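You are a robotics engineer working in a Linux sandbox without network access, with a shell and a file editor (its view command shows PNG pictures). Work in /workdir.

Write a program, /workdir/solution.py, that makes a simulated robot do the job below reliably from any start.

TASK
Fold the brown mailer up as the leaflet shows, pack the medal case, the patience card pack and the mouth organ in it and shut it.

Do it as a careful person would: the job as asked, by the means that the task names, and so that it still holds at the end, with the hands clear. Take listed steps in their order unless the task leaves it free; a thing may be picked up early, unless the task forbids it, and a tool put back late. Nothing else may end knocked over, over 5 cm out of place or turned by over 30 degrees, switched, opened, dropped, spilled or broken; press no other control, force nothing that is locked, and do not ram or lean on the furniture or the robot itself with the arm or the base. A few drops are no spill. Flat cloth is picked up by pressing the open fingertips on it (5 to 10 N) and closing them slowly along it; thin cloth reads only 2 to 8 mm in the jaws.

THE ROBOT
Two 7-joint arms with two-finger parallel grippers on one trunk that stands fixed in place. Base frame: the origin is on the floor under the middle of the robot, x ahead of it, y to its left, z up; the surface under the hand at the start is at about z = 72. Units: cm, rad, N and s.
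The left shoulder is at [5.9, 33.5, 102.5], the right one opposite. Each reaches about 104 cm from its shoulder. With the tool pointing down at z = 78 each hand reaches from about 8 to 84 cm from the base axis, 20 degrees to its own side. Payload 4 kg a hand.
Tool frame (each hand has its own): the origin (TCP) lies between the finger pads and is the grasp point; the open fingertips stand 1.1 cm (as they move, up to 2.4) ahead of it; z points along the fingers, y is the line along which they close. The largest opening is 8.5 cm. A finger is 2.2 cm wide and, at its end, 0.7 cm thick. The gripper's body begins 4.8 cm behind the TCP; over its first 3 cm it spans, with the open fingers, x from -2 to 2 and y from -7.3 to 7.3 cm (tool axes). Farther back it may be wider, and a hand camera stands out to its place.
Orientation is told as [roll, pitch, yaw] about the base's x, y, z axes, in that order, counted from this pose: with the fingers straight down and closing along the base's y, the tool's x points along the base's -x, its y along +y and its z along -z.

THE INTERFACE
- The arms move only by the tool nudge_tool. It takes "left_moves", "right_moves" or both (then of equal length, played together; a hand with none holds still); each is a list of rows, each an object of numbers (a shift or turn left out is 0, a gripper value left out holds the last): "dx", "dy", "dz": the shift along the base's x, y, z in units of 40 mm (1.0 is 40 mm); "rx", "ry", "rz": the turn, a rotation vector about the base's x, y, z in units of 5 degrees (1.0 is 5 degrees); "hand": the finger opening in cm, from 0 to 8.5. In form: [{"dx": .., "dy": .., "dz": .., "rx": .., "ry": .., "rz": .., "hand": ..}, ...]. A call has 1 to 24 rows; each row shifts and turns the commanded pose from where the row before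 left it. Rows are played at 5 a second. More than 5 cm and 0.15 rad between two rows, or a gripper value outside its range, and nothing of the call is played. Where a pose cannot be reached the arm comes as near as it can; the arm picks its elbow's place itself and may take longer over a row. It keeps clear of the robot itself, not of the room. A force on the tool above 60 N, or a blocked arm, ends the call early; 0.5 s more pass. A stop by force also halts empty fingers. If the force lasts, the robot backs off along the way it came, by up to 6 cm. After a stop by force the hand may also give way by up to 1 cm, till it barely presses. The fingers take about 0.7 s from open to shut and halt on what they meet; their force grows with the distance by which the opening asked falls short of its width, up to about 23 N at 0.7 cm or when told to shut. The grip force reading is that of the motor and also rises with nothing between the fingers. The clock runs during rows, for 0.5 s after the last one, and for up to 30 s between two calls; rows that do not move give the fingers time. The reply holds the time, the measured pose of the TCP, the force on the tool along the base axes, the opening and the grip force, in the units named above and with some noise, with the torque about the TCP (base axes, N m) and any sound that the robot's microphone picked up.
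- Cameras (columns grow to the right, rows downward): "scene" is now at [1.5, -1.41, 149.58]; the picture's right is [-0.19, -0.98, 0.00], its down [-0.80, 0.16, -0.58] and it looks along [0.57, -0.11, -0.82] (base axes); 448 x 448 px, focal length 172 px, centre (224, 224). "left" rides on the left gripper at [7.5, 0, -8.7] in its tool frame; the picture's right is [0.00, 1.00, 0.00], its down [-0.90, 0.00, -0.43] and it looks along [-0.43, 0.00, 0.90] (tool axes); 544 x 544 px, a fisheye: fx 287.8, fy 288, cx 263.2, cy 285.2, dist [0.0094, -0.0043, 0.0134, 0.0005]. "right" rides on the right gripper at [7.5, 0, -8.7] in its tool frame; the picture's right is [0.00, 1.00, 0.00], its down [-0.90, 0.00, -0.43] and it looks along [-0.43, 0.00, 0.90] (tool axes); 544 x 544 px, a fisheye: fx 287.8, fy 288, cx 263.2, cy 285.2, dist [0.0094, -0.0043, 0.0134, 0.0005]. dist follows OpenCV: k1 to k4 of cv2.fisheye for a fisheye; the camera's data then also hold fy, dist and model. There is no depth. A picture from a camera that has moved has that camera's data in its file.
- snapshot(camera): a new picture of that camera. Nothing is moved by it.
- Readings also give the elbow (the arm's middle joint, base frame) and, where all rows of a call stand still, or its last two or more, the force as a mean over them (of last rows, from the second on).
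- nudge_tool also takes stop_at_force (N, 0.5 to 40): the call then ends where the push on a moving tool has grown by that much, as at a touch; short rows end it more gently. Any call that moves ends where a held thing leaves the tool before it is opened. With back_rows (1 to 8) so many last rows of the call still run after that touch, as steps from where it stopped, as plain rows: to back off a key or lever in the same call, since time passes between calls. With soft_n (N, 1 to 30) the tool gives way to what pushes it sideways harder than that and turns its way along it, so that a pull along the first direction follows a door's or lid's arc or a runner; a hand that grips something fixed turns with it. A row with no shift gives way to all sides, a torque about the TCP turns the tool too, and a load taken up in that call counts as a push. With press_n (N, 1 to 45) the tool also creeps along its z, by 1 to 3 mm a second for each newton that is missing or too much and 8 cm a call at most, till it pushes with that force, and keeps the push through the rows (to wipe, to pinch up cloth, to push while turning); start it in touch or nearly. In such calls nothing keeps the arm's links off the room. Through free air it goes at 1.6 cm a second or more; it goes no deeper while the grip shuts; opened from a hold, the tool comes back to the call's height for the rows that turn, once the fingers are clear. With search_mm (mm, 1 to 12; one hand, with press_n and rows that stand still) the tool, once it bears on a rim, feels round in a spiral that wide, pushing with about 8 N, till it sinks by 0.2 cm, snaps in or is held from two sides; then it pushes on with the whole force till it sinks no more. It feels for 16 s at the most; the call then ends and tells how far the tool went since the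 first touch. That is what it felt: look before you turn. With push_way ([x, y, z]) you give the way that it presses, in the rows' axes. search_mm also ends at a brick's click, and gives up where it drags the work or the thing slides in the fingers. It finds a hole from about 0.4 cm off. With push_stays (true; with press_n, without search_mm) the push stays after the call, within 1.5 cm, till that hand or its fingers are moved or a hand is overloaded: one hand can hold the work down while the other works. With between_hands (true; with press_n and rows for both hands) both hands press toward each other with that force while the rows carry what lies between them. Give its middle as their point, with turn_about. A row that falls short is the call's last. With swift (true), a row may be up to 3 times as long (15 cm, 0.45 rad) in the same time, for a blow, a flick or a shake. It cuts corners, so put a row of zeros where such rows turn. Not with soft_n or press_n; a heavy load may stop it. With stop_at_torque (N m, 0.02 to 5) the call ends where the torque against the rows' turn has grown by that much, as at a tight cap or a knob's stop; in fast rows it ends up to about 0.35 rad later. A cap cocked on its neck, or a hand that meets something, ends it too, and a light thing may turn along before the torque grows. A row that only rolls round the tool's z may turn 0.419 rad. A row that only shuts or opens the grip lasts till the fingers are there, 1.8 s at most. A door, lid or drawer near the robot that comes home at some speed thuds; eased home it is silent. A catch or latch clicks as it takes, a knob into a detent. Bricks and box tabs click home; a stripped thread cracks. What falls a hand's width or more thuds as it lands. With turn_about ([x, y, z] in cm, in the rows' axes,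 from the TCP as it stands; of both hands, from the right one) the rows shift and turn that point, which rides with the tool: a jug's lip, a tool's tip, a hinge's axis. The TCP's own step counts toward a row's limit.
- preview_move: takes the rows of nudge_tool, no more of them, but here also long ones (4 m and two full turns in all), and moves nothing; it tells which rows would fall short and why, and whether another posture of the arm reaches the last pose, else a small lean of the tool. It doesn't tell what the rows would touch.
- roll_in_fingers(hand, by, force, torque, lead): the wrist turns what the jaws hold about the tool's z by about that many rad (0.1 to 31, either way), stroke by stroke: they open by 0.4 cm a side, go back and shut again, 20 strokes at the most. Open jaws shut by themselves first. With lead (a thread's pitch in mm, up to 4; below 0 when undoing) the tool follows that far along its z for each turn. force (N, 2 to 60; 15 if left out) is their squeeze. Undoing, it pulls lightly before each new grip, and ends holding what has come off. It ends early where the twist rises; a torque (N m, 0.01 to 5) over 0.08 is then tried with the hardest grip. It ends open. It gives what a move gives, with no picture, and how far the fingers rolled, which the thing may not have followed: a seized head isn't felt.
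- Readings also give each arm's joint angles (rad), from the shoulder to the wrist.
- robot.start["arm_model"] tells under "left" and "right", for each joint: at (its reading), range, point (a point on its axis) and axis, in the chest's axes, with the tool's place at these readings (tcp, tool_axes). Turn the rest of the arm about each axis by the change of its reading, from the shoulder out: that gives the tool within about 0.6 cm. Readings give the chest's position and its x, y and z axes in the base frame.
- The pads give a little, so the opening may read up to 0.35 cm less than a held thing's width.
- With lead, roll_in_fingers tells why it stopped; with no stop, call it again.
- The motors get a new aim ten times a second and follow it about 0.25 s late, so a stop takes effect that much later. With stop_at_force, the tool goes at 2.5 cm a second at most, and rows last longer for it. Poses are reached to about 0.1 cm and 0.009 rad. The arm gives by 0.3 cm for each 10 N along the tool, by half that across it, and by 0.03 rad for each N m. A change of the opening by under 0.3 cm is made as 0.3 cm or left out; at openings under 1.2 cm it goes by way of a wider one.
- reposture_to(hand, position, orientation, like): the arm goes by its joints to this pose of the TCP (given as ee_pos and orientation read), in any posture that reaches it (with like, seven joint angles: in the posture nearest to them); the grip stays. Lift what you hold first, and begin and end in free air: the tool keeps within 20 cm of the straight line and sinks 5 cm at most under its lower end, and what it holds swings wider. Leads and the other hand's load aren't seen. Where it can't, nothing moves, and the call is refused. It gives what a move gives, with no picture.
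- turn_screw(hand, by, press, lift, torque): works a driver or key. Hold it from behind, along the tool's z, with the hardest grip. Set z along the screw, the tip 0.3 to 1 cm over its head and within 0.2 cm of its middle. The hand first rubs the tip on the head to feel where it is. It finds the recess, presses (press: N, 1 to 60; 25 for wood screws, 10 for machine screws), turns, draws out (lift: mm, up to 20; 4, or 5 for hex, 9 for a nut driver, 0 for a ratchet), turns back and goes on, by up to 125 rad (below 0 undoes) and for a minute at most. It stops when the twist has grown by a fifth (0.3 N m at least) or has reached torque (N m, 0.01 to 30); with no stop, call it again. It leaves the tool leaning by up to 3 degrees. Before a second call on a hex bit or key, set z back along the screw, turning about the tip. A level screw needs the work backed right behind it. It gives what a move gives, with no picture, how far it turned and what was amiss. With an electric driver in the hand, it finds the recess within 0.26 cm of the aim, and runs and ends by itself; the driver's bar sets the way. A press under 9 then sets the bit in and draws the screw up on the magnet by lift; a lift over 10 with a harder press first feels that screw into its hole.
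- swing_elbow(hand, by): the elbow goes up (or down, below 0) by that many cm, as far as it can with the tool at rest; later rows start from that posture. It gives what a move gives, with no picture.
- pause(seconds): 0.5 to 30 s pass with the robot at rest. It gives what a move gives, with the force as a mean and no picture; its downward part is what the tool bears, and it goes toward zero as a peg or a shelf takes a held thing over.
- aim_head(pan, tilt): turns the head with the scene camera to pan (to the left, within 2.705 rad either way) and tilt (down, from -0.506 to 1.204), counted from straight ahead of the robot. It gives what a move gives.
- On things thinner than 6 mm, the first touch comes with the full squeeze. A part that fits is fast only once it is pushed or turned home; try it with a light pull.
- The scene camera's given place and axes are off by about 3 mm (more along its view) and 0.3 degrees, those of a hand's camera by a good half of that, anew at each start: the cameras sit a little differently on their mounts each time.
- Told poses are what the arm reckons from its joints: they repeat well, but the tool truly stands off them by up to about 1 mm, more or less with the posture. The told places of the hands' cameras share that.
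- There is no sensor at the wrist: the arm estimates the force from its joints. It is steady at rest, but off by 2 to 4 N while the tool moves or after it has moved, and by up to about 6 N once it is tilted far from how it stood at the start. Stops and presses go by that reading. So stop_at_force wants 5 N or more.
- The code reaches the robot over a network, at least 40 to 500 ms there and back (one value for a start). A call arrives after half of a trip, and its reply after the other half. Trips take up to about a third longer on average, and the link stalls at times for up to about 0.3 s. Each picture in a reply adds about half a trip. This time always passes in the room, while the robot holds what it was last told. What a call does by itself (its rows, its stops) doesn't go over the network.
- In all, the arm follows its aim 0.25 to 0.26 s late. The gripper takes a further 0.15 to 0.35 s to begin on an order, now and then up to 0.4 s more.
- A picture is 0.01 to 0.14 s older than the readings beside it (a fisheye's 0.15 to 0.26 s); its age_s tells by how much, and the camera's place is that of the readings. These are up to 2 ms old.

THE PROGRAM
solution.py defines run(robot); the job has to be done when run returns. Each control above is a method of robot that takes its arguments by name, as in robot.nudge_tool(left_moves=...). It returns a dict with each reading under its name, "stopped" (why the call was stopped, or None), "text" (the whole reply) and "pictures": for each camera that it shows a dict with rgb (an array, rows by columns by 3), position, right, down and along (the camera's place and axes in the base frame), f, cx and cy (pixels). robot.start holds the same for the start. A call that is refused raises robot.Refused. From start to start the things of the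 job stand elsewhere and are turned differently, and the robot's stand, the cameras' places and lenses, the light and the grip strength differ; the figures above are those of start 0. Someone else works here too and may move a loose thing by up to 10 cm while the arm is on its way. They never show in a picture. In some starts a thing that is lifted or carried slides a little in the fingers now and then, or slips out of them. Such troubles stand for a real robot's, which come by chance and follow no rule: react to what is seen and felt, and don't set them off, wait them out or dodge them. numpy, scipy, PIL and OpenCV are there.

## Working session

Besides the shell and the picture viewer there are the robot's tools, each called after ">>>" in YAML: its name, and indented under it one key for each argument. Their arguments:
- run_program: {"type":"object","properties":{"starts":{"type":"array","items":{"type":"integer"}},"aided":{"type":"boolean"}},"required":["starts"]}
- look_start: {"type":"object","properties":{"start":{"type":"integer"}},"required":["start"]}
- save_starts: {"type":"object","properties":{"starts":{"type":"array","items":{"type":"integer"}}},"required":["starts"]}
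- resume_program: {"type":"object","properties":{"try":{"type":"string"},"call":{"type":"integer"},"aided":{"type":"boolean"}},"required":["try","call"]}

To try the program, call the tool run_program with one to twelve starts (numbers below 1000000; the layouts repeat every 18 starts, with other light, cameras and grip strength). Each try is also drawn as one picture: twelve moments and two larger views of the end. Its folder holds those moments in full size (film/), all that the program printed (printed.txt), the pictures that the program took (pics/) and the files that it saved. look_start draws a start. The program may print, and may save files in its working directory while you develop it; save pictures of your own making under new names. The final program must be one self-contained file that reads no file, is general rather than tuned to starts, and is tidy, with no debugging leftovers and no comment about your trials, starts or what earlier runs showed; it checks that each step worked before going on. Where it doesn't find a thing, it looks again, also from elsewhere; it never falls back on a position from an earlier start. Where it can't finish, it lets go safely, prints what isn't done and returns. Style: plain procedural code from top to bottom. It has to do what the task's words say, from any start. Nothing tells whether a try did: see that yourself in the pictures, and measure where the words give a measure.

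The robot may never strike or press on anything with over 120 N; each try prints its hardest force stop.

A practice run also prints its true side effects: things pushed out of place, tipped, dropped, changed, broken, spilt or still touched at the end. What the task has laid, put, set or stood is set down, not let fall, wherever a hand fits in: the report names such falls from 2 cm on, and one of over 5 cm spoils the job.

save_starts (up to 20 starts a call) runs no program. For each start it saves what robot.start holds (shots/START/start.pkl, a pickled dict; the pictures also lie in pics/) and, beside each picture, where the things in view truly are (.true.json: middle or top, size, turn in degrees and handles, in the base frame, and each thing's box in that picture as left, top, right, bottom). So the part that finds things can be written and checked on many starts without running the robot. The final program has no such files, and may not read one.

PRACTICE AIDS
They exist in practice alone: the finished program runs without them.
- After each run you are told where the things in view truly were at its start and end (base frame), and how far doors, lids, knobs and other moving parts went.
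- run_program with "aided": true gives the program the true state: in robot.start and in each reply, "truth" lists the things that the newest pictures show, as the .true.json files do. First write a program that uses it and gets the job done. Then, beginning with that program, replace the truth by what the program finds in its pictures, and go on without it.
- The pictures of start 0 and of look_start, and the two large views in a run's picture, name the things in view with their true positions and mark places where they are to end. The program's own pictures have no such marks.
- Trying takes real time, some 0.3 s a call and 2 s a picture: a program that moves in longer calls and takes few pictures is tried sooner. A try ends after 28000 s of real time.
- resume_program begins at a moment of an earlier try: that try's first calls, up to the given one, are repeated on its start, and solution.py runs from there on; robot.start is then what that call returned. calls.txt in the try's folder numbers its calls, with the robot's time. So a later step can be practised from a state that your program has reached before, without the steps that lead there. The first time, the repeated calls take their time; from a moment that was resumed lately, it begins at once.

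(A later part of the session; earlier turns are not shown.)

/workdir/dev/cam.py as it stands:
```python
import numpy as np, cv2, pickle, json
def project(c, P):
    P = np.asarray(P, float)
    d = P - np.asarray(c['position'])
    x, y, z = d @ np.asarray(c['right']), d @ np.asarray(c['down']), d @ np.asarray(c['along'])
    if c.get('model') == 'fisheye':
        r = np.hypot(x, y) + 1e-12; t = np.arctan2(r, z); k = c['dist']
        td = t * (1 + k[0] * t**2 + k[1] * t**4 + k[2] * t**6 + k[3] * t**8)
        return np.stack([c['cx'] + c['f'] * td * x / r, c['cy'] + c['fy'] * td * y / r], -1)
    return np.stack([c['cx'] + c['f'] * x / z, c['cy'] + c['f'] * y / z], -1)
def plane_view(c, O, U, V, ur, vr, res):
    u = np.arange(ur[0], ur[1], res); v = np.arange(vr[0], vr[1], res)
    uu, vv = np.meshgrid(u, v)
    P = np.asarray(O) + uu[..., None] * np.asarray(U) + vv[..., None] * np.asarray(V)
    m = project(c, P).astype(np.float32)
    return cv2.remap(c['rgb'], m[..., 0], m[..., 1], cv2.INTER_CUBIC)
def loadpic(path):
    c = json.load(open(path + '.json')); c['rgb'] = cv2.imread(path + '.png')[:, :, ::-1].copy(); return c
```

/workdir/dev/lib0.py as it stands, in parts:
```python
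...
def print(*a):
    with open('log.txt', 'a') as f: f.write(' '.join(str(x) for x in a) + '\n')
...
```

```bash
cd /workdir; cat > lg <<'E'
#!/bin/bash
cd /workdir; d=$(ls -d runs/*|tail -1); echo $d; cat $d/log.txt | sed -E 's/ ([A-Z]*)=-?0\b//g'
E
chmod +x lg; ./lg
```

```text
runs/019_start10
  [] ([57.9, 9.6, 72.1], -71.0, 0) RIW=2 ROW=61 RWT=2
touch          t=45 | l err [0.13 0.06 0.87] 0.3d F [-4.3, 2.1, 16.9] g 0.0 | r err [-0.01 -0.01  0.02] 0.0d F [-0.8, -2.0, 0.6] g 6.05
arc 138        t=49 | l err [0.15 0.05 0.87] 0.3d F [-4.0, 1.8, 16.5] g 0.0 | r err [ 0.08 -0.2   0.14] 0.2d F [-0.7, -6.7, 3.1] g 6.07
  [at 138] ([57.9, 9.6, 72.1], -71.0, 0) RIW=1 ROW=140 RWT=1
held           t=49 | l err [0.15 0.05 0.87] 0.3d F [-4.0, 1.8, 16.5] g 0.0 | r err [ 0.08 -0.2   0.14] 0.2d F [-0.7, -6.7, 3.1] g 6.07
back           t=53 | l err [0.15 0.05 0.87] 0.3d F [-3.9, 1.9, 16.9] g 0.0 | r err [ 0.01  0.01 -0.02] 0.2d F [-1.7, -0.7, -0.8] g 6.05
  [released after 0] ([57.9, 9.6, 72.1], -71.0, 0) RIW=1 ROW=71 RWT=1
arc 138        t=57 | l err [0.16 0.04 0.87] 0.3d F [-3.6, 1.6, 16.3] g 0.0 | r err [ 0.09 -0.21  0.22] 0.1d F [-2.8, -5.3, 3.9] g 6.05
  [at 138] ([57.9, 9.6, 72.1], -71.0, 0) RIW=1 ROW=140 RWT=1
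held           t=57 | l err [0.16 0.04 0.87] 0.3d F [-3.6, 1.6, 16.3] g 0.0 | r err [ 0.09 -0.21  0.22] 0.1d F [-2.8, -5.3, 3.9] g 6.05
back           t=61 | l err [0.17 0.04 0.87] 0.3d F [-3.8, 1.8, 16.8] g 0.0 | r err [ 0.04 -0.03 -0.05] 0.2d F [-1.8, -2.8, -0.2] g 6.05
  [released after 0] ([57.9, 9.6, 72.1], -71.0, 0) RIW=1 ROW=75 RWT=1
arc 138        t=64 | l err [0.18 0.03 0.87] 0.3d F [-3.3, 1.4, 16.1] g 0.0 | r err [ 0.14 -0.2   0.18] 0.2d F [-1.7, -7.7, 4.0] g 6.07
  [at 138] ([57.9, 9.6, 72.1], -71.0, 0) RIW=1 ROW=140 RWT=1
held           t=70 | l err [0.18 0.03 0.87] 0.3d F [-3.3, 1.4, 16.4] g 0.0 | r err [ 0.14 -0.2   0.18] 0.2d F [-1.2, -7.5, 4.0] g 6.05
back           t=74 | l err [0.2  0.02 0.89] 0.4d F [-3.4, 1.5, 17.0] g 0.0 | r err [-0.   -0.02 -0.02] 0.2d F [-1.3, -1.7, -0.1] g 6.05
  [released after 5] ([57.9, 9.6, 72.1], -71.0, 0) RIW=1 ROW=82 RWT=1
arc 138        t=78 | l err [0.21 0.02 0.89] 0.4d F [-3.1, 1.2, 16.0] g 0.0 | r err [ 0.11 -0.25  0.18] 0.2d F [-2.6, -6.8, 2.9] g 6.07
  [at 138] ([57.9, 9.6, 72.1], -71.0, 0) RIW=1 ROW=140 RWT=1
held           t=99 | l err [0.22 0.02 0.89] 0.5d F [-2.7, 1.1, 16.0] g 0.0 | r err [ 0.12 -0.25  0.17] 0.3d F [-2.3, -6.4, 3.2] g 6.05
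back           t=103 | l err [0.23 0.01 0.89] 0.5d F [-2.7, 1.2, 16.2] g 0.0 | r err [ 0.04 -0.01 -0.01] 0.2d F [-1.4, -2.5, -1.8] g 6.05
  [released after 20] ([57.9, 9.6, 72.1], -71.0, 0) RIW=1 ROW=82 RWT=1
arc 138        t=106 | l err [0.23 0.01 0.89] 0.5d F [-2.7, 1.1, 15.9] g 0.0 | r err [ 0.1  -0.24  0.18] 0.3d F [-0.7, -6.3, 3.5] g 6.05
  [at 138] ([57.9, 9.6, 72.1], -71.0, 0) RIW=1 ROW=140 RWT=1
held           t=168 | l err [0.25 0.   0.88] 0.5d F [-1.7, 0.8, 15.9] g 0.0 | r err [ 0.11 -0.22  0.18] 0.3d F [-0.3, -6.1, 3.3] g 6.05
back           t=172 | l err [0.25 0.   0.88] 0.5d F [-1.9, 0.8, 16.0] g 0.0 | r err [0.01 0.03 0.01] 0.1d F [-1.7, -1.2, -2.2] g 6.05
  [released after 60] ([57.9, 9.6, 72.1], -71.0, 0) RIW=1 ROW=82 RWT=1
arc 138        t=176 | l err [0.25 0.   0.88] 0.5d F [-1.7, 0.7, 15.7] g 0.0 | r err [ 0.14 -0.2   0.19] 0.2d F [-2.5, -6.0, 3.1] g 6.07
  [at 138] ([57.9, 9.6, 72.1], -71.0, 0) RIW=1 ROW=140 RWT=1
held           t=176 | l err [0.25 0.   0.88] 0.5d F [-1.7, 0.7, 15.7] g 0.0 | r err [ 0.14 -0.2   0.19] 0.2d F [-2.5, -6.0, 3.1] g 6.07
back           t=180 | l err [0.26 0.   0.88] 0.5d F [-1.8, 0.7, 16.1] g 0.0 | r err [ 0.04 -0.03 -0.02] 0.1d F [-2.4, -2.0, -1.1] g 6.05
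  [released after 0] ([57.9, 9.6, 72.1], -71.0, 0) RIW=1 ROW=82 RWT=1
  [30 s later] ([57.9, 9.6, 72.1], -71.0, 0) RIW=1 ROW=82 RWT=1
  [60 s later] ([57.9, 9.6, 72.1], -71.0, 0) RIW=1 ROW=82 RWT=1
```

```bash
cd /workdir; cat > dev/top.py <<'E'
import sys; sys.path.insert(0,'dev')
from cam import *
tiles=[]
for s in range(18):
    c=loadpic(f'shots/{s}/pics/000_scene')
    im=plane_view(c,[0,0,72.1],[0,-1,0],[-1,0,0],(-85,60),(-115,-25),0.35)
    im=im.copy()
    def px(x,y): return (int((-y+85)/0.35),int((-x+115)/0.35))
    for y in range(-40,81,20): cv2.line(im,px(25,y),px(115,y),(0,0,255) if y==0 else (90,90,255),1)
    for x in (40,60,80): cv2.line(im,px(x,85),px(x,-60),(90,90,255),1)
    cv2.putText(im,str(s),(4,18),0,0.6,(255,0,0),2)
    tiles.append(im)
rows=[np.hstack(tiles[i:i+3]) for i in range(0,18,3)]
cv2.imwrite('pics/tops.png',np.vstack(rows)[:,:,::-1])
E
python3 dev/top.py; python3 tab.py | head -40
```

```text
0 mailer [55.8, 19.7, 72.1] [19.6, 11.8, 0.3] -115.0 L [49.97, 21.44, 96.99] R [55.3, -29.59, 96.11] [-0.02, -0.01, 102.48]
      medal case [66.9, -11.5, 74.0] [9.0, 5.0, 1.7] -7.0
      patience card pack [65.9, -21.3, 74.0] [6.8, 4.7, 1.7] -21.0
      mouth organ [63.6, -30.5, 74.1] [10.0, 2.7, 1.9] -5.0
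      yellow job board [65.4, -21.2, 72.6] [16.0, 30.0, 1.2] -11.0
   others []
1 mailer [60.1, 22.2, 72.1] [19.6, 11.8, 0.3] -80.0 L [49.65, 22.16, 99.84] R [51.76, -25.2, 98.57] [0.01, -0.02, 102.47]
      medal case [70.7, -26.1, 74.0] [9.0, 5.0, 1.7] -113.0
      patience card pack [61.6, -22.4, 74.0] [6.8, 4.7, 1.7] -127.0
      mouth organ [53.4, -17.6, 74.1] [10.0, 2.7, 1.9] -111.0
      yellow job board [61.8, -21.9, 72.6] [16.0, 30.0, 1.2] -117.0
   others []
2 mailer [56.1, 18.8, 72.1] [19.6, 11.8, 0.3] -73.0 L [51.13, 18.34, 98.92] R [52.31, -31.15, 98.27] [0.0, -0.0, 102.46]
      medal case [69.9, -18.7, 74.0] [9.0, 5.0, 1.7] -53.0
      patience card pack [62.2, -24.8, 74.0] [6.8, 4.7, 1.7] -67.0
      mouth organ [54.0, -29.6, 74.1] [10.0, 2.7, 1.9] -51.0
      yellow job board [61.9, -24.4, 72.6] [16.0, 30.0, 1.2] -57.0
   others []
3 mailer [62.5, 30.2, 72.1] [19.6, 11.8, 0.3] -104.0 L [49.36, 22.93, 103.28] R [52.8, -12.9, 102.42] [0.01, -0.01, 102.49]
      medal case [65.9, -10.9, 74.0] [9.0, 5.0, 1.7] 66.0
      patience card pack [75.0, -14.7, 74.0] [6.8, 4.7, 1.7] 52.0
      mouth organ [83.2, -19.6, 74.1] [10.0, 2.7, 1.9] 68.0
      yellow job board [74.8, -15.1, 72.6] [16.0, 30.0, 1.2] 62.0
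   others []
4 mailer [59.3, 19.5, 72.1] [19.6, 11.8, 0.3] -110.0 L [51.94, 15.93, 102.48] R [50.24, -20.8, 99.26] [0.0, 0.02, 102.46]
      medal case [62.9, -16.1, 74.0] [9.0, 5.0, 1.7] 38.0
      patience card pack [69.1, -23.8, 74.0] [6.8, 4.7, 1.7] 24.0
      mouth organ [74.0, -31.9, 74.1] [10.0, 2.7, 1.9] 40.0
      yellow job board [68.7, -24.0, 72.6] [16.0, 30.0, 1.2] 34.0
   others []
5 mailer [54.1, 14.7, 72.1] [19.6, 11.8, 0.3] -62.0 L [51.3, 17.92, 101.52] R [49.67, -22.0, 99.54] [0.01, -0.01, 102.47]
      medal case [66.9, -33.2, 74.0] [9.0, 5.0, 1.7] 130.0
      patience card pack [74.3, -26.7, 74.0] [6.8, 4.7, 1.7] 116.0
      mouth organ [82.2, -21.4, 74.1] [10.0, 2.7, 1.9] 132.0
   others []
6 mailer [56.1, 18.4, 72.1] [19.6, 11.8, 0.3] -53.0 L [51.78, 16.52, 98.36] R [55.75, -28.7, 97.82] [0.0, 0.0, 102.48]
      medal case [59.3, -23.2, 74.0] [9.0, 5.0, 1.7] 93.0
      patience card pack [69.2, -22.6, 74.0] [6.8, 4.7, 1.7] 79.0
      mouth organ [78.7, -23.3, 74.1] [10.0, 2.7, 1.9] 95.0
      yellow job board [69.2, -23.1, 72.6] [16.0, 30.0, 1.2] 89.0Exception ignored on flushing sys.stdout:
BrokenPipeError: [Errno 32] Broken pipe
```

View /workdir/pics/tops.png

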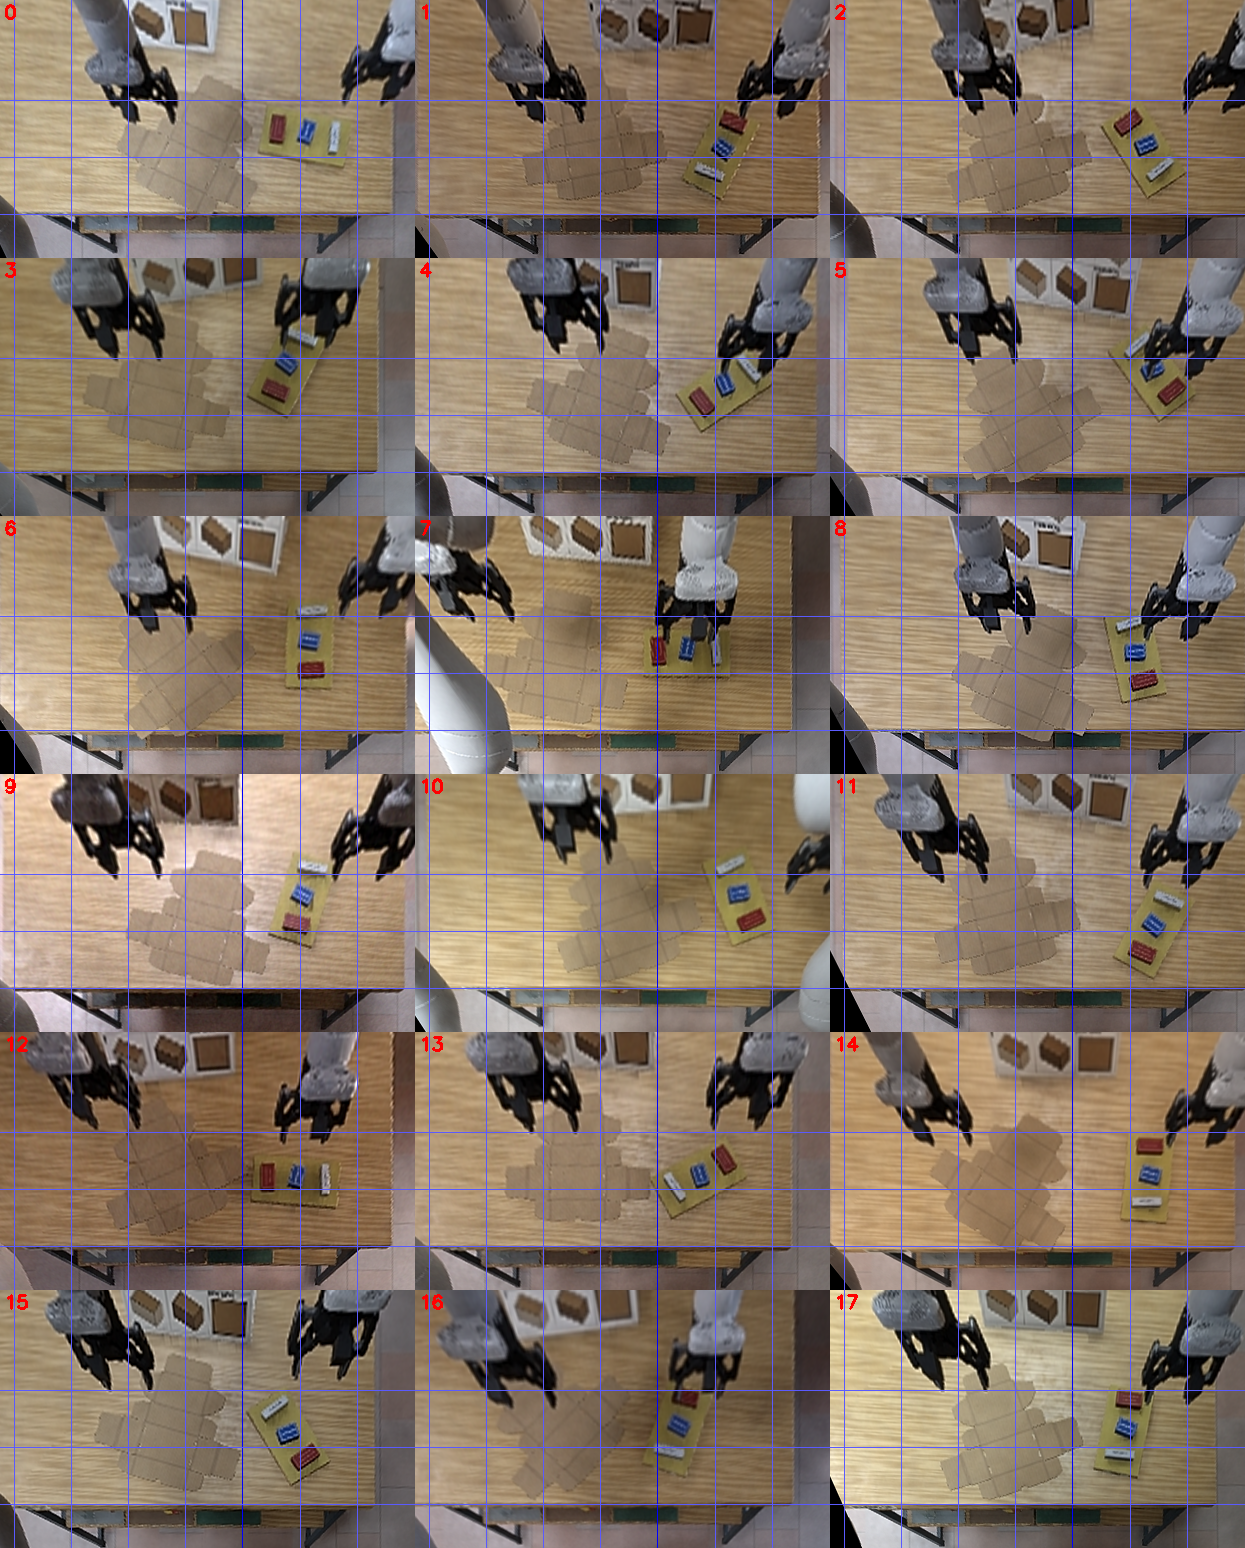

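```bash
cd /workdir; python3 - <<'E'
import pickle,json
s=pickle.load(open('shots/10/start.pkl','rb'))
print({k:(type(v).__name__) for k,v in s.items()})
print(s['arm_model']['right'])
t=json.load(open('shots/13/pics/000_scene.true.json'))
t=t if isinstance(t,list) else t.get('things',t)
for e in t: print(e)
E
```

```text
{'stopped': 'NoneType', 'text': 'str', 'time': 'float', 'left_ee_pos': 'list', 'left_orientation': 'list', 'left_force': 'list', 'left_ft_torque': 'list', 'left_finger_gap': 'float', 'left_finger_force': 'float', 'left_joint angles': 'list', 'left_elbow': 'list', 'right_ee_pos': 'list', 'right_orientation': 'list', 'right_force': 'list', 'right_ft_torque': 'list', 'right_finger_gap': 'float', 'right_finger_force': 'float', 'right_joint angles': 'list', 'right_elbow': 'list', 'chest position': 'list', 'chest axes': 'list', 'head pan, tilt': 'list', 'pictures': 'dict', 'arm_model': 'dict'}
{'at': [0.68557, 0.67771, 1.29311, 1.61827, -0.66497, 1.35926, -2.44556], 'range': [[-3.05433, 3.05433], [-2.19911, 2.19911], [-3.05433, 3.05433], [0.03491, 2.53073], [-3.05433, 3.05433], [-2.04204, 2.04204], [-3.05433, 3.05433]], 'point': [[6.0, -33.0, -12.84], [6.34, -33.42, 0.0], [16.95, -25.56, 16.39], [27.42, -16.77, 32.39], [43.32, -29.41, 27.66], [51.28, -36.04, 25.45], [51.32, -36.03, 8.71]], 'axis': [[0.0, 0.0, 1.0], [-0.6332, 0.774, 0.0], [-0.4853, -0.397, -0.779], [0.4063, 0.6865, -0.603], [-0.7503, 0.6273, 0.2086], [0.6415, 0.7671, 0.0007], [-0.0015, 0.0004, 1.0]], 'slides': [False, False, False, False, False, False, False], 'tcp': [51.34, -36.04, -5.5], 'tool_axes': [[-1.0, 0.0004, -0.0015], [0.0004, 1.0, -0.0004], [0.0015, -0.0004, -1.0]]}
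{'name': 'brown mailer', 'centre': [62.0, 27.9, 72.1], 'size': [19.6, 11.8, 0.3], 'yaw': -90.0, 'tilt': 0, 'foot_top_z': [72.0, 72.3], 'box': [169, 209, 207, 227]}
{'name': 'medal case', 'centre': [68.6, -22.4, 74.0], 'size': [9.0, 5.0, 1.7], 'yaw': -147.0, 'tilt': 0, 'foot_top_z': [73.2, 74.9], 'box': [268, 207, 284, 221]}
{'name': 'brown mailer inside', 'top': [62.4, 27.9, 72.3], 'size': [15.2, 9.1], 'yaw': -90.0}
{'name': 'patience card pack', 'centre': [63.1, -14.3, 74.0], 'size': [6.8, 4.7, 1.7], 'yaw': -161.0, 'tilt': 0, 'foot_top_z': [73.2, 74.9], 'box': [256, 214, 268, 226]}
{'name': 'mouth organ', 'centre': [59.0, -5.7, 74.1], 'size': [10.0, 2.7, 1.9], 'yaw': -145.0, 'tilt': 0, 'foot_top_z': [73.2, 75.1], 'box': [240, 217, 254, 233]}
{'name': 'yellow job board', 'centre': [63.6, -14.0, 72.6], 'size': [16.0, 30.0, 1.2], 'yaw': -151.0, 'tilt': 0, 'foot_top_z': [72.0, 73.2], 'box': [231, 204, 291, 241]}
{'name': 'brown mailer front wall', 'centre': [52.5, 27.9, 72.1], 'moves': 'turns', 'axis': [0.0, 1.0, 0.0], 'pivot': [56.1, 27.9, 72.1], 'now': 0.0, 'shut_open': [90.0, 0.0], 'box': [166, 224, 203, 238]}
{'name': 'brown mailer right front ear', 'centre': [52.6, 15.8, 72.1], 'handles': [[53.0, 13.7, 72.1]], 'moves': 'turns', 'axis': [-1.0, 0.0, 0.0], 'pivot': [52.4, 18.4, 72.1], 'now': -0.0, 'shut_open': [90.0, 0.0], 'box': [200, 228, 212, 238]}
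{'name': 'brown mailer right outer wall', 'centre': [62.0, 14.4, 72.1], 'moves': 'turns', 'axis': [-1.0, 0.0, 0.0], 'pivot': [62.0, 18.1, 72.1], 'now': -0.0, 'shut_open': [90.0, 0.0], 'box': [203, 211, 219, 229]}
{'name': 'brown mailer right wall top', 'centre': [62.0, 10.4, 72.1], 'moves': 'turns', 'axis': [-1.0, 0.0, 0.0], 'pivot': [62.0, 10.8, 72.1], 'now': 0.0, 'shut_open': [90.0, 0.0]}
{'name': 'brown mailer left front ear', 'centre': [52.7, 40.0, 72.1], 'handles': [[53.0, 42.1, 72.1]], 'moves': 'turns', 'axis': [1.0, 0.0, 0.0], 'pivot': [52.4, 37.4, 72.1], 'now': -0.0, 'shut_open': [90.0, 0.0], 'box': [157, 224, 169, 235]}
{'name': 'brown mailer right inner wall', 'centre': [62.0, 6.5, 72.1], 'handles': [[62.0, 3.6, 72.1]], 'moves': 'turns', 'axis': [-1.0, 0.0, 0.0], 'pivot': [62.0, 10.1, 72.1], 'now': 0.0, 'shut_open': [90.0, 0.0], 'box': [218, 213, 232, 229]}
{'name': 'brown mailer back wall', 'centre': [71.6, 27.9, 72.1], 'moves': 'turns', 'axis': [0.0, -1.0, 0.0], 'pivot': [67.9, 27.9, 72.1], 'now': -0.0, 'shut_open': [90.0, 0.0], 'box': [175, 200, 208, 211]}
{'name': 'brown mailer left outer wall', 'centre': [62.1, 41.4, 72.1], 'moves': 'turns', 'axis': [1.0, 0.0, 0.0], 'pivot': [62.1, 37.7, 72.1], 'now': -0.0, 'shut_open': [90.0, 0.0], 'box': [156, 207, 174, 224]}
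{'name': 'brown mailer right back ear', 'centre': [71.4, 15.7, 72.1], 'handles': [[71.0, 13.7, 72.1]], 'moves': 'turns', 'axis': [-1.0, 0.0, 0.0], 'pivot': [71.6, 18.4, 72.1], 'now': 0.0, 'shut_open': [90.0, 0.0], 'box': [206, 203, 217, 212]}
{'name': 'brown mailer left wall top', 'centre': [62.1, 45.4, 72.1], 'moves': 'turns', 'axis': [1.0, 0.0, 0.0], 'pivot': [62.1, 45.0, 72.1], 'now': 0.0, 'shut_open': [90.0, 0.0]}
```

```bash
cd /workdir; python3 - <<'E'
import pickle,json,numpy as np
for i in range(18):
    s=pickle.load(open(f'shots/{i}/start.pkl','rb'))
    print(i,np.round(s['left_joint angles'],2),np.round(s['left_elbow']).astype(int),'|',np.round(s['right_joint angles'],2),np.round(s['right_elbow']).astype(int), s['head pan, tilt'])
print(s['text'])
E
```

```text
0 [-0.14  0.48 -0.59  1.57  0.29  1.18  2.62] [ 25  36 140] | [-0.53  0.79 -1.15  1.44  0.72  1.38  2.49] [ 31 -49 133] [-0.195, 0.955]
1 [-0.32  0.52 -0.88  1.52  0.41  1.29  2.52] [ 25  40 139] | [-0.42  0.61 -0.98  1.5   0.52  1.31  2.52] [ 27 -43 137] [-0.154, 0.738]
2 [-0.09  0.52 -0.64  1.46  0.31  1.26  2.56] [ 26  35 139] | [-0.55  0.61 -0.99  1.51  0.52  1.3   2.64] [ 26 -46 137] [0.026, 0.897]
3 [-0.14  0.39 -0.54  1.47  0.21  1.33  2.73] [ 22  36 142] | [ 0.03  0.59 -0.69  1.25  0.36  1.43  2.46] [ 29 -33 138] [0.126, 0.845]
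4 [-0.09  0.56 -0.78  1.32  0.39  1.41  2.47] [ 28  36 138] | [-0.26  0.54 -0.86  1.51  0.42  1.28  2.5 ] [ 26 -39 139] [-0.04, 0.955]
5 [-0.13  0.53 -0.76  1.39  0.37  1.36  2.51] [ 27  37 139] | [-0.33  0.54 -0.92  1.53  0.44  1.29  2.5 ] [ 26 -41 139] [-0.021, 0.871]
6 [-0.05  0.56 -0.66  1.43  0.35  1.27  2.51] [ 28  35 138] | [-0.48  0.74 -1.09  1.39  0.65  1.4   2.54] [ 30 -47 134] [-0.166, 0.75]
7 [ 0.55  0.67  1.2   1.49 -0.62  1.4  -2.46] [ 29  20 135] | [ 0.41  0.45 -0.3   1.39  0.13  1.32  2.43] [ 23 -26 141] [0.304, 0.871]
8 [ 0.06  0.57 -0.52  1.43  0.29  1.22  2.53] [ 28  32 138] | [-0.32  0.51 -0.85  1.58  0.4   1.24  2.55] [ 25 -40 139] [-0.079, 0.892]
9 [-0.2   0.41 -0.64  1.46  0.24  1.35  2.7 ] [ 22  37 141] | [-0.52  0.63 -1.28  1.47  0.6   1.48  2.38] [ 26 -46 137] [0.129, 0.93]
10 [-0.04  0.56 -0.73  1.28  0.37  1.43  2.48] [ 28  34 138] | [ 0.69  0.68  1.29  1.62 -0.66  1.36 -2.44] [ 27 -17 135] [-0.045, 0.883]
11 [-0.41  0.53 -1.02  1.49  0.46  1.37  2.5 ] [ 25  42 139] | [-0.36  0.57 -1.01  1.51  0.48  1.34  2.46] [ 26 -42 138] [-0.099, 0.909]
12 [-0.49  0.59 -1.03  1.42  0.5   1.42  2.6 ] [ 26  45 138] | [ 0.05  0.58 -0.59  1.37  0.32  1.29  2.49] [ 29 -33 138] [0.07, 0.843]
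13 [-0.1   0.39 -0.5   1.45  0.19  1.35  2.74] [ 22  35 141] | [-0.05  0.53 -0.68  1.34  0.33  1.39  2.52] [ 27 -35 139] [0.101, 0.929]
14 [-0.44  0.66 -0.89  1.44  0.52  1.28  2.65] [ 29  44 136] | [-0.47  0.63 -1.    1.48  0.54  1.33  2.57] [ 27 -45 137] [-0.031, 0.737]
15 [-0.38  0.61 -0.92  1.43  0.49  1.34  2.58] [ 28  42 137] | [-0.01  0.52 -0.63  1.3   0.3   1.41  2.54] [ 27 -34 139] [0.084, 1.1]
16 [-0.65  0.52 -1.2   1.6   0.5   1.36  2.53] [ 22  46 139] | [ 0.16  0.65 -0.57  1.28  0.35  1.3   2.42] [ 31 -30 136] [0.112, 0.96]
17 [-0.23  0.44 -0.71  1.44  0.28  1.37  2.65] [ 23  38 141] | [-0.32  0.5  -0.87  1.51  0.39  1.31  2.55] [ 25 -40 140] [-0.068, 1.018]
time: 0.0
left_ee_pos: [49.5, 22.35, 103.81]
left_orientation: [0.0, 0.0, 0.0]
left_force: [0.0, 0.0, 0.0]
left_ft_torque: [0.0, 0.0, 0.0]
left_finger_gap: 8.53
left_finger_force: 0.1
left_joint angles: [-0.229, 0.435, -0.714, 1.442, 0.284, 1.372, 2.646]
left_elbow: [22.71, 37.6, 140.81]
right_ee_pos: [49.5, -22.45, 100.68]
right_orientation: [0.0, 0.0, 0.0]
right_force: [0.0, 0.0, 0.0]
right_ft_torque: [0.0, 0.0, 0.0]
right_finger_gap: 8.53
right_finger_force: 0.1
right_joint angles: [-0.318, 0.503, -0.869, 1.513, 0.391, 1.307, 2.55]
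right_elbow: [24.6, -39.89, 139.61]
chest position: [0.0, -0.01, 102.49]
chest axes: [[1.0, 0.0, 0.0], [0.0, 1.0, 0.0], [0.0, 0.0, 1.0]]
head pan, tilt: [-0.068, 1.018]
```

```bash
cd /workdir; cat > dev/model.py <<'E'
"""offline geometry: blank panels, gripper cloud, clearances"""
import numpy as np, cv2
from functools import lru_cache
from scipy.spatial.transform import Rotation as Rot
from scipy.spatial import cKDTree
def mir(P, sx, sy): return [(x * sx, y * sy) for x, y in P]
PAN = {}   # name: parent, hinge point, outward direction, outline
PAN['base'] = (None, None, None, [(-5.9, -9.82), (5.9, -9.82), (5.9, 9.82), (-5.9, 9.82)])
for n, sx in (('front', -1), ('back', 1)):
    PAN[n] = ('base', (5.9 * sx, 0), (sx, 0), mir([(5.9, -9.48), (13.2, -9.48), (13.2, 9.48), (5.9, 9.48)], sx, 1))
    for m, sy in (('L', 1), ('R', -1)):
        PAN[n + 'ear' + m] = (n, (0, 9.48 * sy), (0, sy), mir([(6.3, 9.48), (13.0, 9.48), (12.8, 12.3), (11.5, 14.8), (6.3, 14.8)], sx, sy))
PAN['lid'] = ('back', (13.2, 0), (1, 0), [(13.2, -8.7), (24.65, -8.7), (24.65, 8.7), (13.2, 8.7)])
PAN['flap'] = ('lid', (24.65, 0), (1, 0), [(24.65, -8.2), (29, -8.2), (30.5, -7.5), (31.2, -6), (31.2, 6), (30.5, 7.5), (29, 8.2), (24.65, 8.2)])
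for m, sy in (('L', 1), ('R', -1)):
    PAN['wing' + m] = ('lid', (0, 8.7 * sy), (0, sy), mir([(13.3, 8.7), (23.5, 8.7), (21.3, 15), (17, 15), (14.8, 11.8)], 1, sy))
    PAN['outer' + m] = ('base', (0, 9.82 * sy), (0, sy), mir([(-5.9, 9.82), (5.9, 9.82), (5.9, 17.12), (-5.9, 17.12)], 1, sy))
    PAN['top' + m] = ('outer' + m, (0, 17.12 * sy), (0, sy), mir([(-5.6, 17.12), (5.6, 17.12), (5.6, 17.81), (-5.6, 17.81)], 1, sy))
    PAN['inner' + m] = ('top' + m, (0, 17.81 * sy), (0, sy), mir([(-5.6, 17.81), (5.6, 17.81), (5.3, 24.7), (4.1, 25), (-4.1, 25), (-5.3, 24.7)], 1, sy))
def frames(ang):
    T = {}
    for n, (par, H, u, _) in PAN.items():
        if par is None: T[n] = (np.eye(3), np.zeros(3)); continue
        R = Rot.from_rotvec(np.cross([u[0], u[1], 0], [0, 0, 1]) * np.radians(ang.get(n, 0))).as_matrix()
        H = np.array([H[0], H[1], 0.15]); Rp, tp = T[par]
        T[n] = (Rp @ R, Rp @ (H - R @ H) + tp)
    return T
def poly_dist(P, poly):
    A = np.array(poly, float); B = np.roll(A, -1, 0); E = B - A
    D = P[:, None] - A[None]
    t = np.clip((D * E).sum(-1) / (E * E).sum(-1), 0, 1)
    d = np.linalg.norm(D - t[..., None] * E, axis=-1).min(1)
    c = E[:, 0] * D[..., 1] - E[:, 1] * D[..., 0]
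    return np.where((c >= 0).all(1) | (c <= 0).all(1), 0, d)
def box_pts(x, y, z, s=0.35):
    g = [np.linspace(a, b, max(2, int(np.ceil(abs(b - a) / s)) + 1)) for a, b in (x, y, z)]
    P = np.stack(np.meshgrid(*g, indexing='ij'), -1)
    m = np.ones(P.shape[:3], bool); m[1:-1, 1:-1, 1:-1] = False
    return P[m]
def link(a, b, r, w):
    a, b = np.array(a), np.array(b); L = np.linalg.norm(b - a); e = (b - a) / L; n = np.array([-e[1], e[0]])
    Q = box_pts((-w, w), (0, L), (-r, r), 0.45)
    yz = a + Q[:, 1:2] * e + Q[:, 2:3] * n
    out = [np.c_[Q[:, 0], yz]]
    for c in (a, b):
        out.append(np.array([(x, c[0] + r * np.cos(t), c[1] + r * np.sin(t)) for x in np.linspace(-w, w, 6) for t in np.linspace(0, 6.28, 9)]))
    return np.vstack(out)
def cyl(r, z0, z1): return np.array([(r * np.cos(t), r * np.sin(t), z) for z in np.arange(z0, z1 + .01, 0.75) for t in np.linspace(0, 6.28, 32)])
def tip_len(gap): return np.sqrt(5.75**2 - (gap / 2 - 0.57)**2) - 3.3
@lru_cache(None)
def gripper(g):
    zt = tip_len(g); zb = -13.76; h = g / 2; al = np.radians(np.interp(g, [0, 2.7, 5, 8.5], [46, 33, 21, 0]) - 6.8)
    parts = {'pad': box_pts((-1.1, 1.1), (h, h + .7), (zt - 3.75, zt), 0.25), 'finger': box_pts((-1.1, 1.1), (h + .7, h + 1.28), (zt - 4.3, zt - .55), 0.3),
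             'pivot': link((h + .78, zt - 4.35), (h + 2.52, zt - 4.95), .6, 1.35),
             'elbow': link((h + 2.52, zt - 4.95), (3.06 + 3.17 * np.cos(al) + 0.1, zb + 5.49 + 3.17 * np.sin(al)), .6, 1.35),
             'knuckle': link((1.27, zb + 6.14), (h + .78, zt - 4.35), .6, 1.95)}
    parts = {k: np.vstack([v, v * [1, -1, 1]]) for k, v in parts.items()}
    parts['palm'] = box_pts((-2, 2), (-3.7, 3.7), (-8, -5.6), 0.6)
    parts['body'] = cyl(3.8, -14.5, -8.0); parts['wrist'] = cyl(4.6, -34, -14.5)
    parts['cam'] = box_pts((3.8, 9.6), (-1.5, 1.5), (-11.3, -8.3), 0.6)
    parts['smallbox'] = box_pts((-5.4, -3), (-1.75, 1.75), (-12, -8.2), 0.6)
    parts['vision'] = box_pts((3, 8.2), (-4.6, 4.6), (-17.5, -14.5), 0.7)
    return np.vstack(list(parts.values())), np.concatenate([[k] * len(v) for k, v in parts.items()])
def cloud(p, R, g):
    P, lab = gripper(round(g, 1)); return P @ R.T + p, lab
def clearances(P, lab, ang, lim=1.0):
    """{(panel, part): distance} below lim; P in the box frame"""
    out = {}
    for n, (R, t) in frames(ang).items():
        Q = (P - t) @ R; dz = np.abs(Q[:, 2] - 0.15); m = dz < lim + 0.15
        if not m.any(): continue
        d = np.hypot(poly_dist(Q[m, :2], PAN[n][3]), np.maximum(dz[m] - 0.15, 0)) - np.where(dz[m] < 0.15, 1e-3, 0)
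        for part in set(lab[m][d < lim]): out[(n, part)] = d[lab[m] == part].min()
    return out
def hands_gap(A, B):
    d, j = cKDTree(A[0]).query(B[0]); i = d.argmin(); return d[i], A[1][j[i]], B[1][i]
def draw(clouds, ang, views=((0, 90), (-90, 0), (180, 0)), size=420, span=60):
    """orthographic views: (azimuth of the eye, elevation)"""
    tiles = []
    for az, el in views:
        a, e = np.radians([az, el]); f = np.array([np.cos(a) * np.cos(e), np.sin(a) * np.cos(e), np.sin(e)]); r = np.array([-np.sin(a), np.cos(a), 0]); u = np.cross(f, r)
        px = lambda P: np.c_[size / 2 + (P - [0, 0, 8]) @ r * size / span, size / 2 - (P - [0, 0, 8]) @ u * size / span].astype(np.int32)
        im = np.full((size, size, 3), 255, np.uint8)
        for (P, _), col in zip(clouds, ((200, 120, 60), (60, 60, 220))):
            q = px(P); q = q[(q >= 0).all(1) & (q < size).all(1)]; im[q[:, 1], q[:, 0]] = col
        for n, (R, t) in frames(ang).items():
            cv2.polylines(im, [px(np.array([(x, y, .15) for x, y in PAN[n][3]]) @ R.T + t)], True, (0, 90, 0), 1)
        tiles.append(im)
    return np.hstack(tiles)
E
cat > dev/lib1.py <<'E'
import numpy as np, cv2
from scipy.spatial.transform import Rotation as Rot
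R0 = np.diag([-1.0, 1.0, -1.0])
HANDS = ('left', 'right')
SPIN_MID = {'left': 170.0, 'right': 205.0}
S = {'cmd': {}, 'gap': {}}
def unit(v): return np.asarray(v, float) / np.linalg.norm(v)
def rz(d): return Rot.from_euler('z', d, degrees=True).as_matrix()
def cs(d): return np.cos(np.radians(d)), np.sin(np.radians(d))
def wrap(a, mid=0.0): return (a - mid + 180) % 360 - 180 + mid
def tip_len(gap): return np.sqrt(5.75**2 - (gap / 2 - 0.57)**2) - 3.3
def axes(q):
    """q = x, y, z, lean about x, lean about y, spin"""
    return Rot.from_rotvec([q[3], q[4], 0], degrees=True).as_matrix() @ rz(q[5]) @ R0
def measured(h, near=None):
    r = S['r']; R = Rot.from_euler('xyz', r[h + '_orientation']).as_matrix() @ R0
    axis = np.cross([0, 0, -1.0], R[:, 2]); n = np.linalg.norm(axis)
    lean = axis / max(n, 1e-9) * np.arctan2(n, -R[2, 2])
    M = Rot.from_rotvec(-lean).as_matrix() @ R @ R0
    spin = wrap(np.degrees(np.arctan2(M[1, 0], M[0, 0])), near if near is not None else 180 - np.degrees(r[h + '_joint angles'][6]) + (20 if h == 'right' else 0))
    return np.r_[r[h + '_ee_pos'], np.degrees(lean[:2]), spin]
def begin(robot):
    S['robot'] = robot; S['r'] = robot.start
    for h in HANDS:
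        S['cmd'][h] = measured(h); S['gap'][h] = round(robot.start[h + '_finger_gap'], 1)
def set_box(x, y, yaw): S['box'] = np.array([x, y, yaw], float)
def world(p, box=None):
    x, y, yaw = S['box'] if box is None else box
    return np.array([x, y, 72.0]) + rz(yaw) @ np.asarray(p, float)
def pose(h, tip, tilt=0, az=0, cam=180, gap=0.0, way=None, off=(0, 0, 0), box=None):
    """hand with its fingertips at tip, leaning by tilt toward az, the camera toward cam (box frame); with way, tip is the corner that leads that way"""
    yaw = (S['box'] if box is None else box)[2]
    c, s = cs(az + yaw)
    q = np.array([0, 0, 0, -tilt * s, tilt * c, wrap(cam + yaw - 180, SPIN_MID[h])])
    R = axes(q); off = np.array(off, float) + [0, 0, tip_len(gap)]
    if way is not None:
        w = np.clip(R.T @ rz(yaw) @ unit(way) * 12, -1, 1)
        off += [1.1 * w[0], (gap / 2 + 0.7) * w[1], 0]
    q[:3] = world(tip, box) - R @ off
    return q
def row_of(a, b, gap):
    w = Rot.from_matrix(axes(b) @ axes(a).T).as_rotvec(degrees=True)
    row = dict(zip(('dx', 'dy', 'dz', 'rx', 'ry', 'rz'), map(float, np.r_[(b[:3] - a[:3]) / 4, w / 5])))
    if gap is not None: row['hand'] = float(gap)
    return row
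def rows_needed(a, b, step, turn):
    Rs = [axes(a + t * (b - a)) for t in np.linspace(0, 1, 9)]
    swing = 8 * max(Rot.from_matrix(B @ A.T).magnitude() for A, B in zip(Rs, Rs[1:]))
    return int(np.ceil(max(np.linalg.norm(b[:3] - a[:3]) / step, np.degrees(swing) / turn, 1e-6)))
def move(left=None, right=None, gl=None, gr=None, step=4.5, turn=8.2, **kw):
    gaps = {'left': gl, 'right': gr}
    ways = {h: list(w) if w is not None else [S['cmd'][h]] for h, w in zip(HANDS, (left, right)) if w is not None or gaps[h] is not None}
    rows = {h: [S['cmd'][h]] for h in ways}
    for i in range(max(map(len, ways.values()))):
        legs = {h: (rows[h][-1], w[min(i, len(w) - 1)]) for h, w in ways.items()}
        k = max(rows_needed(a, b, step, turn) for a, b in legs.values())
        for h, (a, b) in legs.items(): rows[h] += [a + (b - a) * (j + 1) / k for j in range(k)]
    for h in ways:
        if gaps[h] is not None: S['gap'][h] = gaps[h]
    total = len(rows[h])
    for i in range(0, total - 1, 24):
        part = {h: rows[h][i:i + 25] for h in ways}
        r = S['r'] = S['robot'].nudge_tool(**{h + '_moves': [row_of(a, b, gaps[h]) for a, b in zip(p, p[1:])] for h, p in part.items()}, **kw)
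        for h in ways: S['cmd'][h] = part[h][-1]
        notes = [l for l in r['text'].split('\n') if not l.startswith(('time:', 'left_', 'right_', 'chest', 'head pan', 'left joints allow', 'right joints allow', 'stopped in', 'stops so far'))]
        if notes: print('NOTE', notes)
        if 'out of reach' in r['text']: print(r['text']); raise RuntimeError('out of reach')
        if r['stopped']:
            print('STOPPED', r['stopped'][:90])
            for h in ways: S['cmd'][h] = measured(h, S['cmd'][h][5])
            if 'left the tool' not in r['stopped']: break
            k = min(i + int(r['stopped'].split('row ')[1].split()[0]), total - 1)
            return move(*[rows[h][k:] if h in ways else None for h in HANDS], gl, gr, step, turn, **kw)
    return r
def wait(t): S['r'] = S['robot'].pause(seconds=t)
# ---- dev
def print(*a):
    with open('log.txt', 'a') as f: f.write(' '.join(str(x) for x in a) + '\n')
def status(tag='', joints=False):
    r = S['r']; s = f"{tag:12s} t={r['time']:.0f}"
    for h in HANDS:
        e = measured(h, S['cmd'][h][5]) - S['cmd'][h]
        s += f" |{h[0]} e{np.round(e[:3], 1).tolist()} {np.abs(e[3:]).max():.0f}d F{np.round(r[h + '_force']).astype(int).tolist()} g{r[h + '_finger_gap']:.1f}"
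        if joints: s += f" j{np.round(r[h + '_joint angles'], 1).tolist()}"
    print(s.replace(', ', ','))
TR = {}
SHORT = lambda n: ''.join(w[0] for w in n.replace('brown mailer ', '').split()).upper()
def truth(c='scene', tag='', update=True):
    r = S['robot'].snapshot(camera=c) if c else S['r']
    seen = {t['name']: t for t in r.get('truth', [])}
    TR.update(seen); m = seen.get('brown mailer')
    if m and update: set_box(*m['centre'][:2], wrap(m['yaw'] + 90, S['box'][2] if 'box' in S else 0))
    print(f'  [{tag}]', (m['centre'], m['yaw'] + 90, m['tilt']) if m else None, ' '.join(f"{SHORT(n)}={t['now']:.0f}" for n, t in sorted(seen.items()) if 'now' in t and abs(t['now']) > 0.5))
    return r
E
```

```text
(no output)
```

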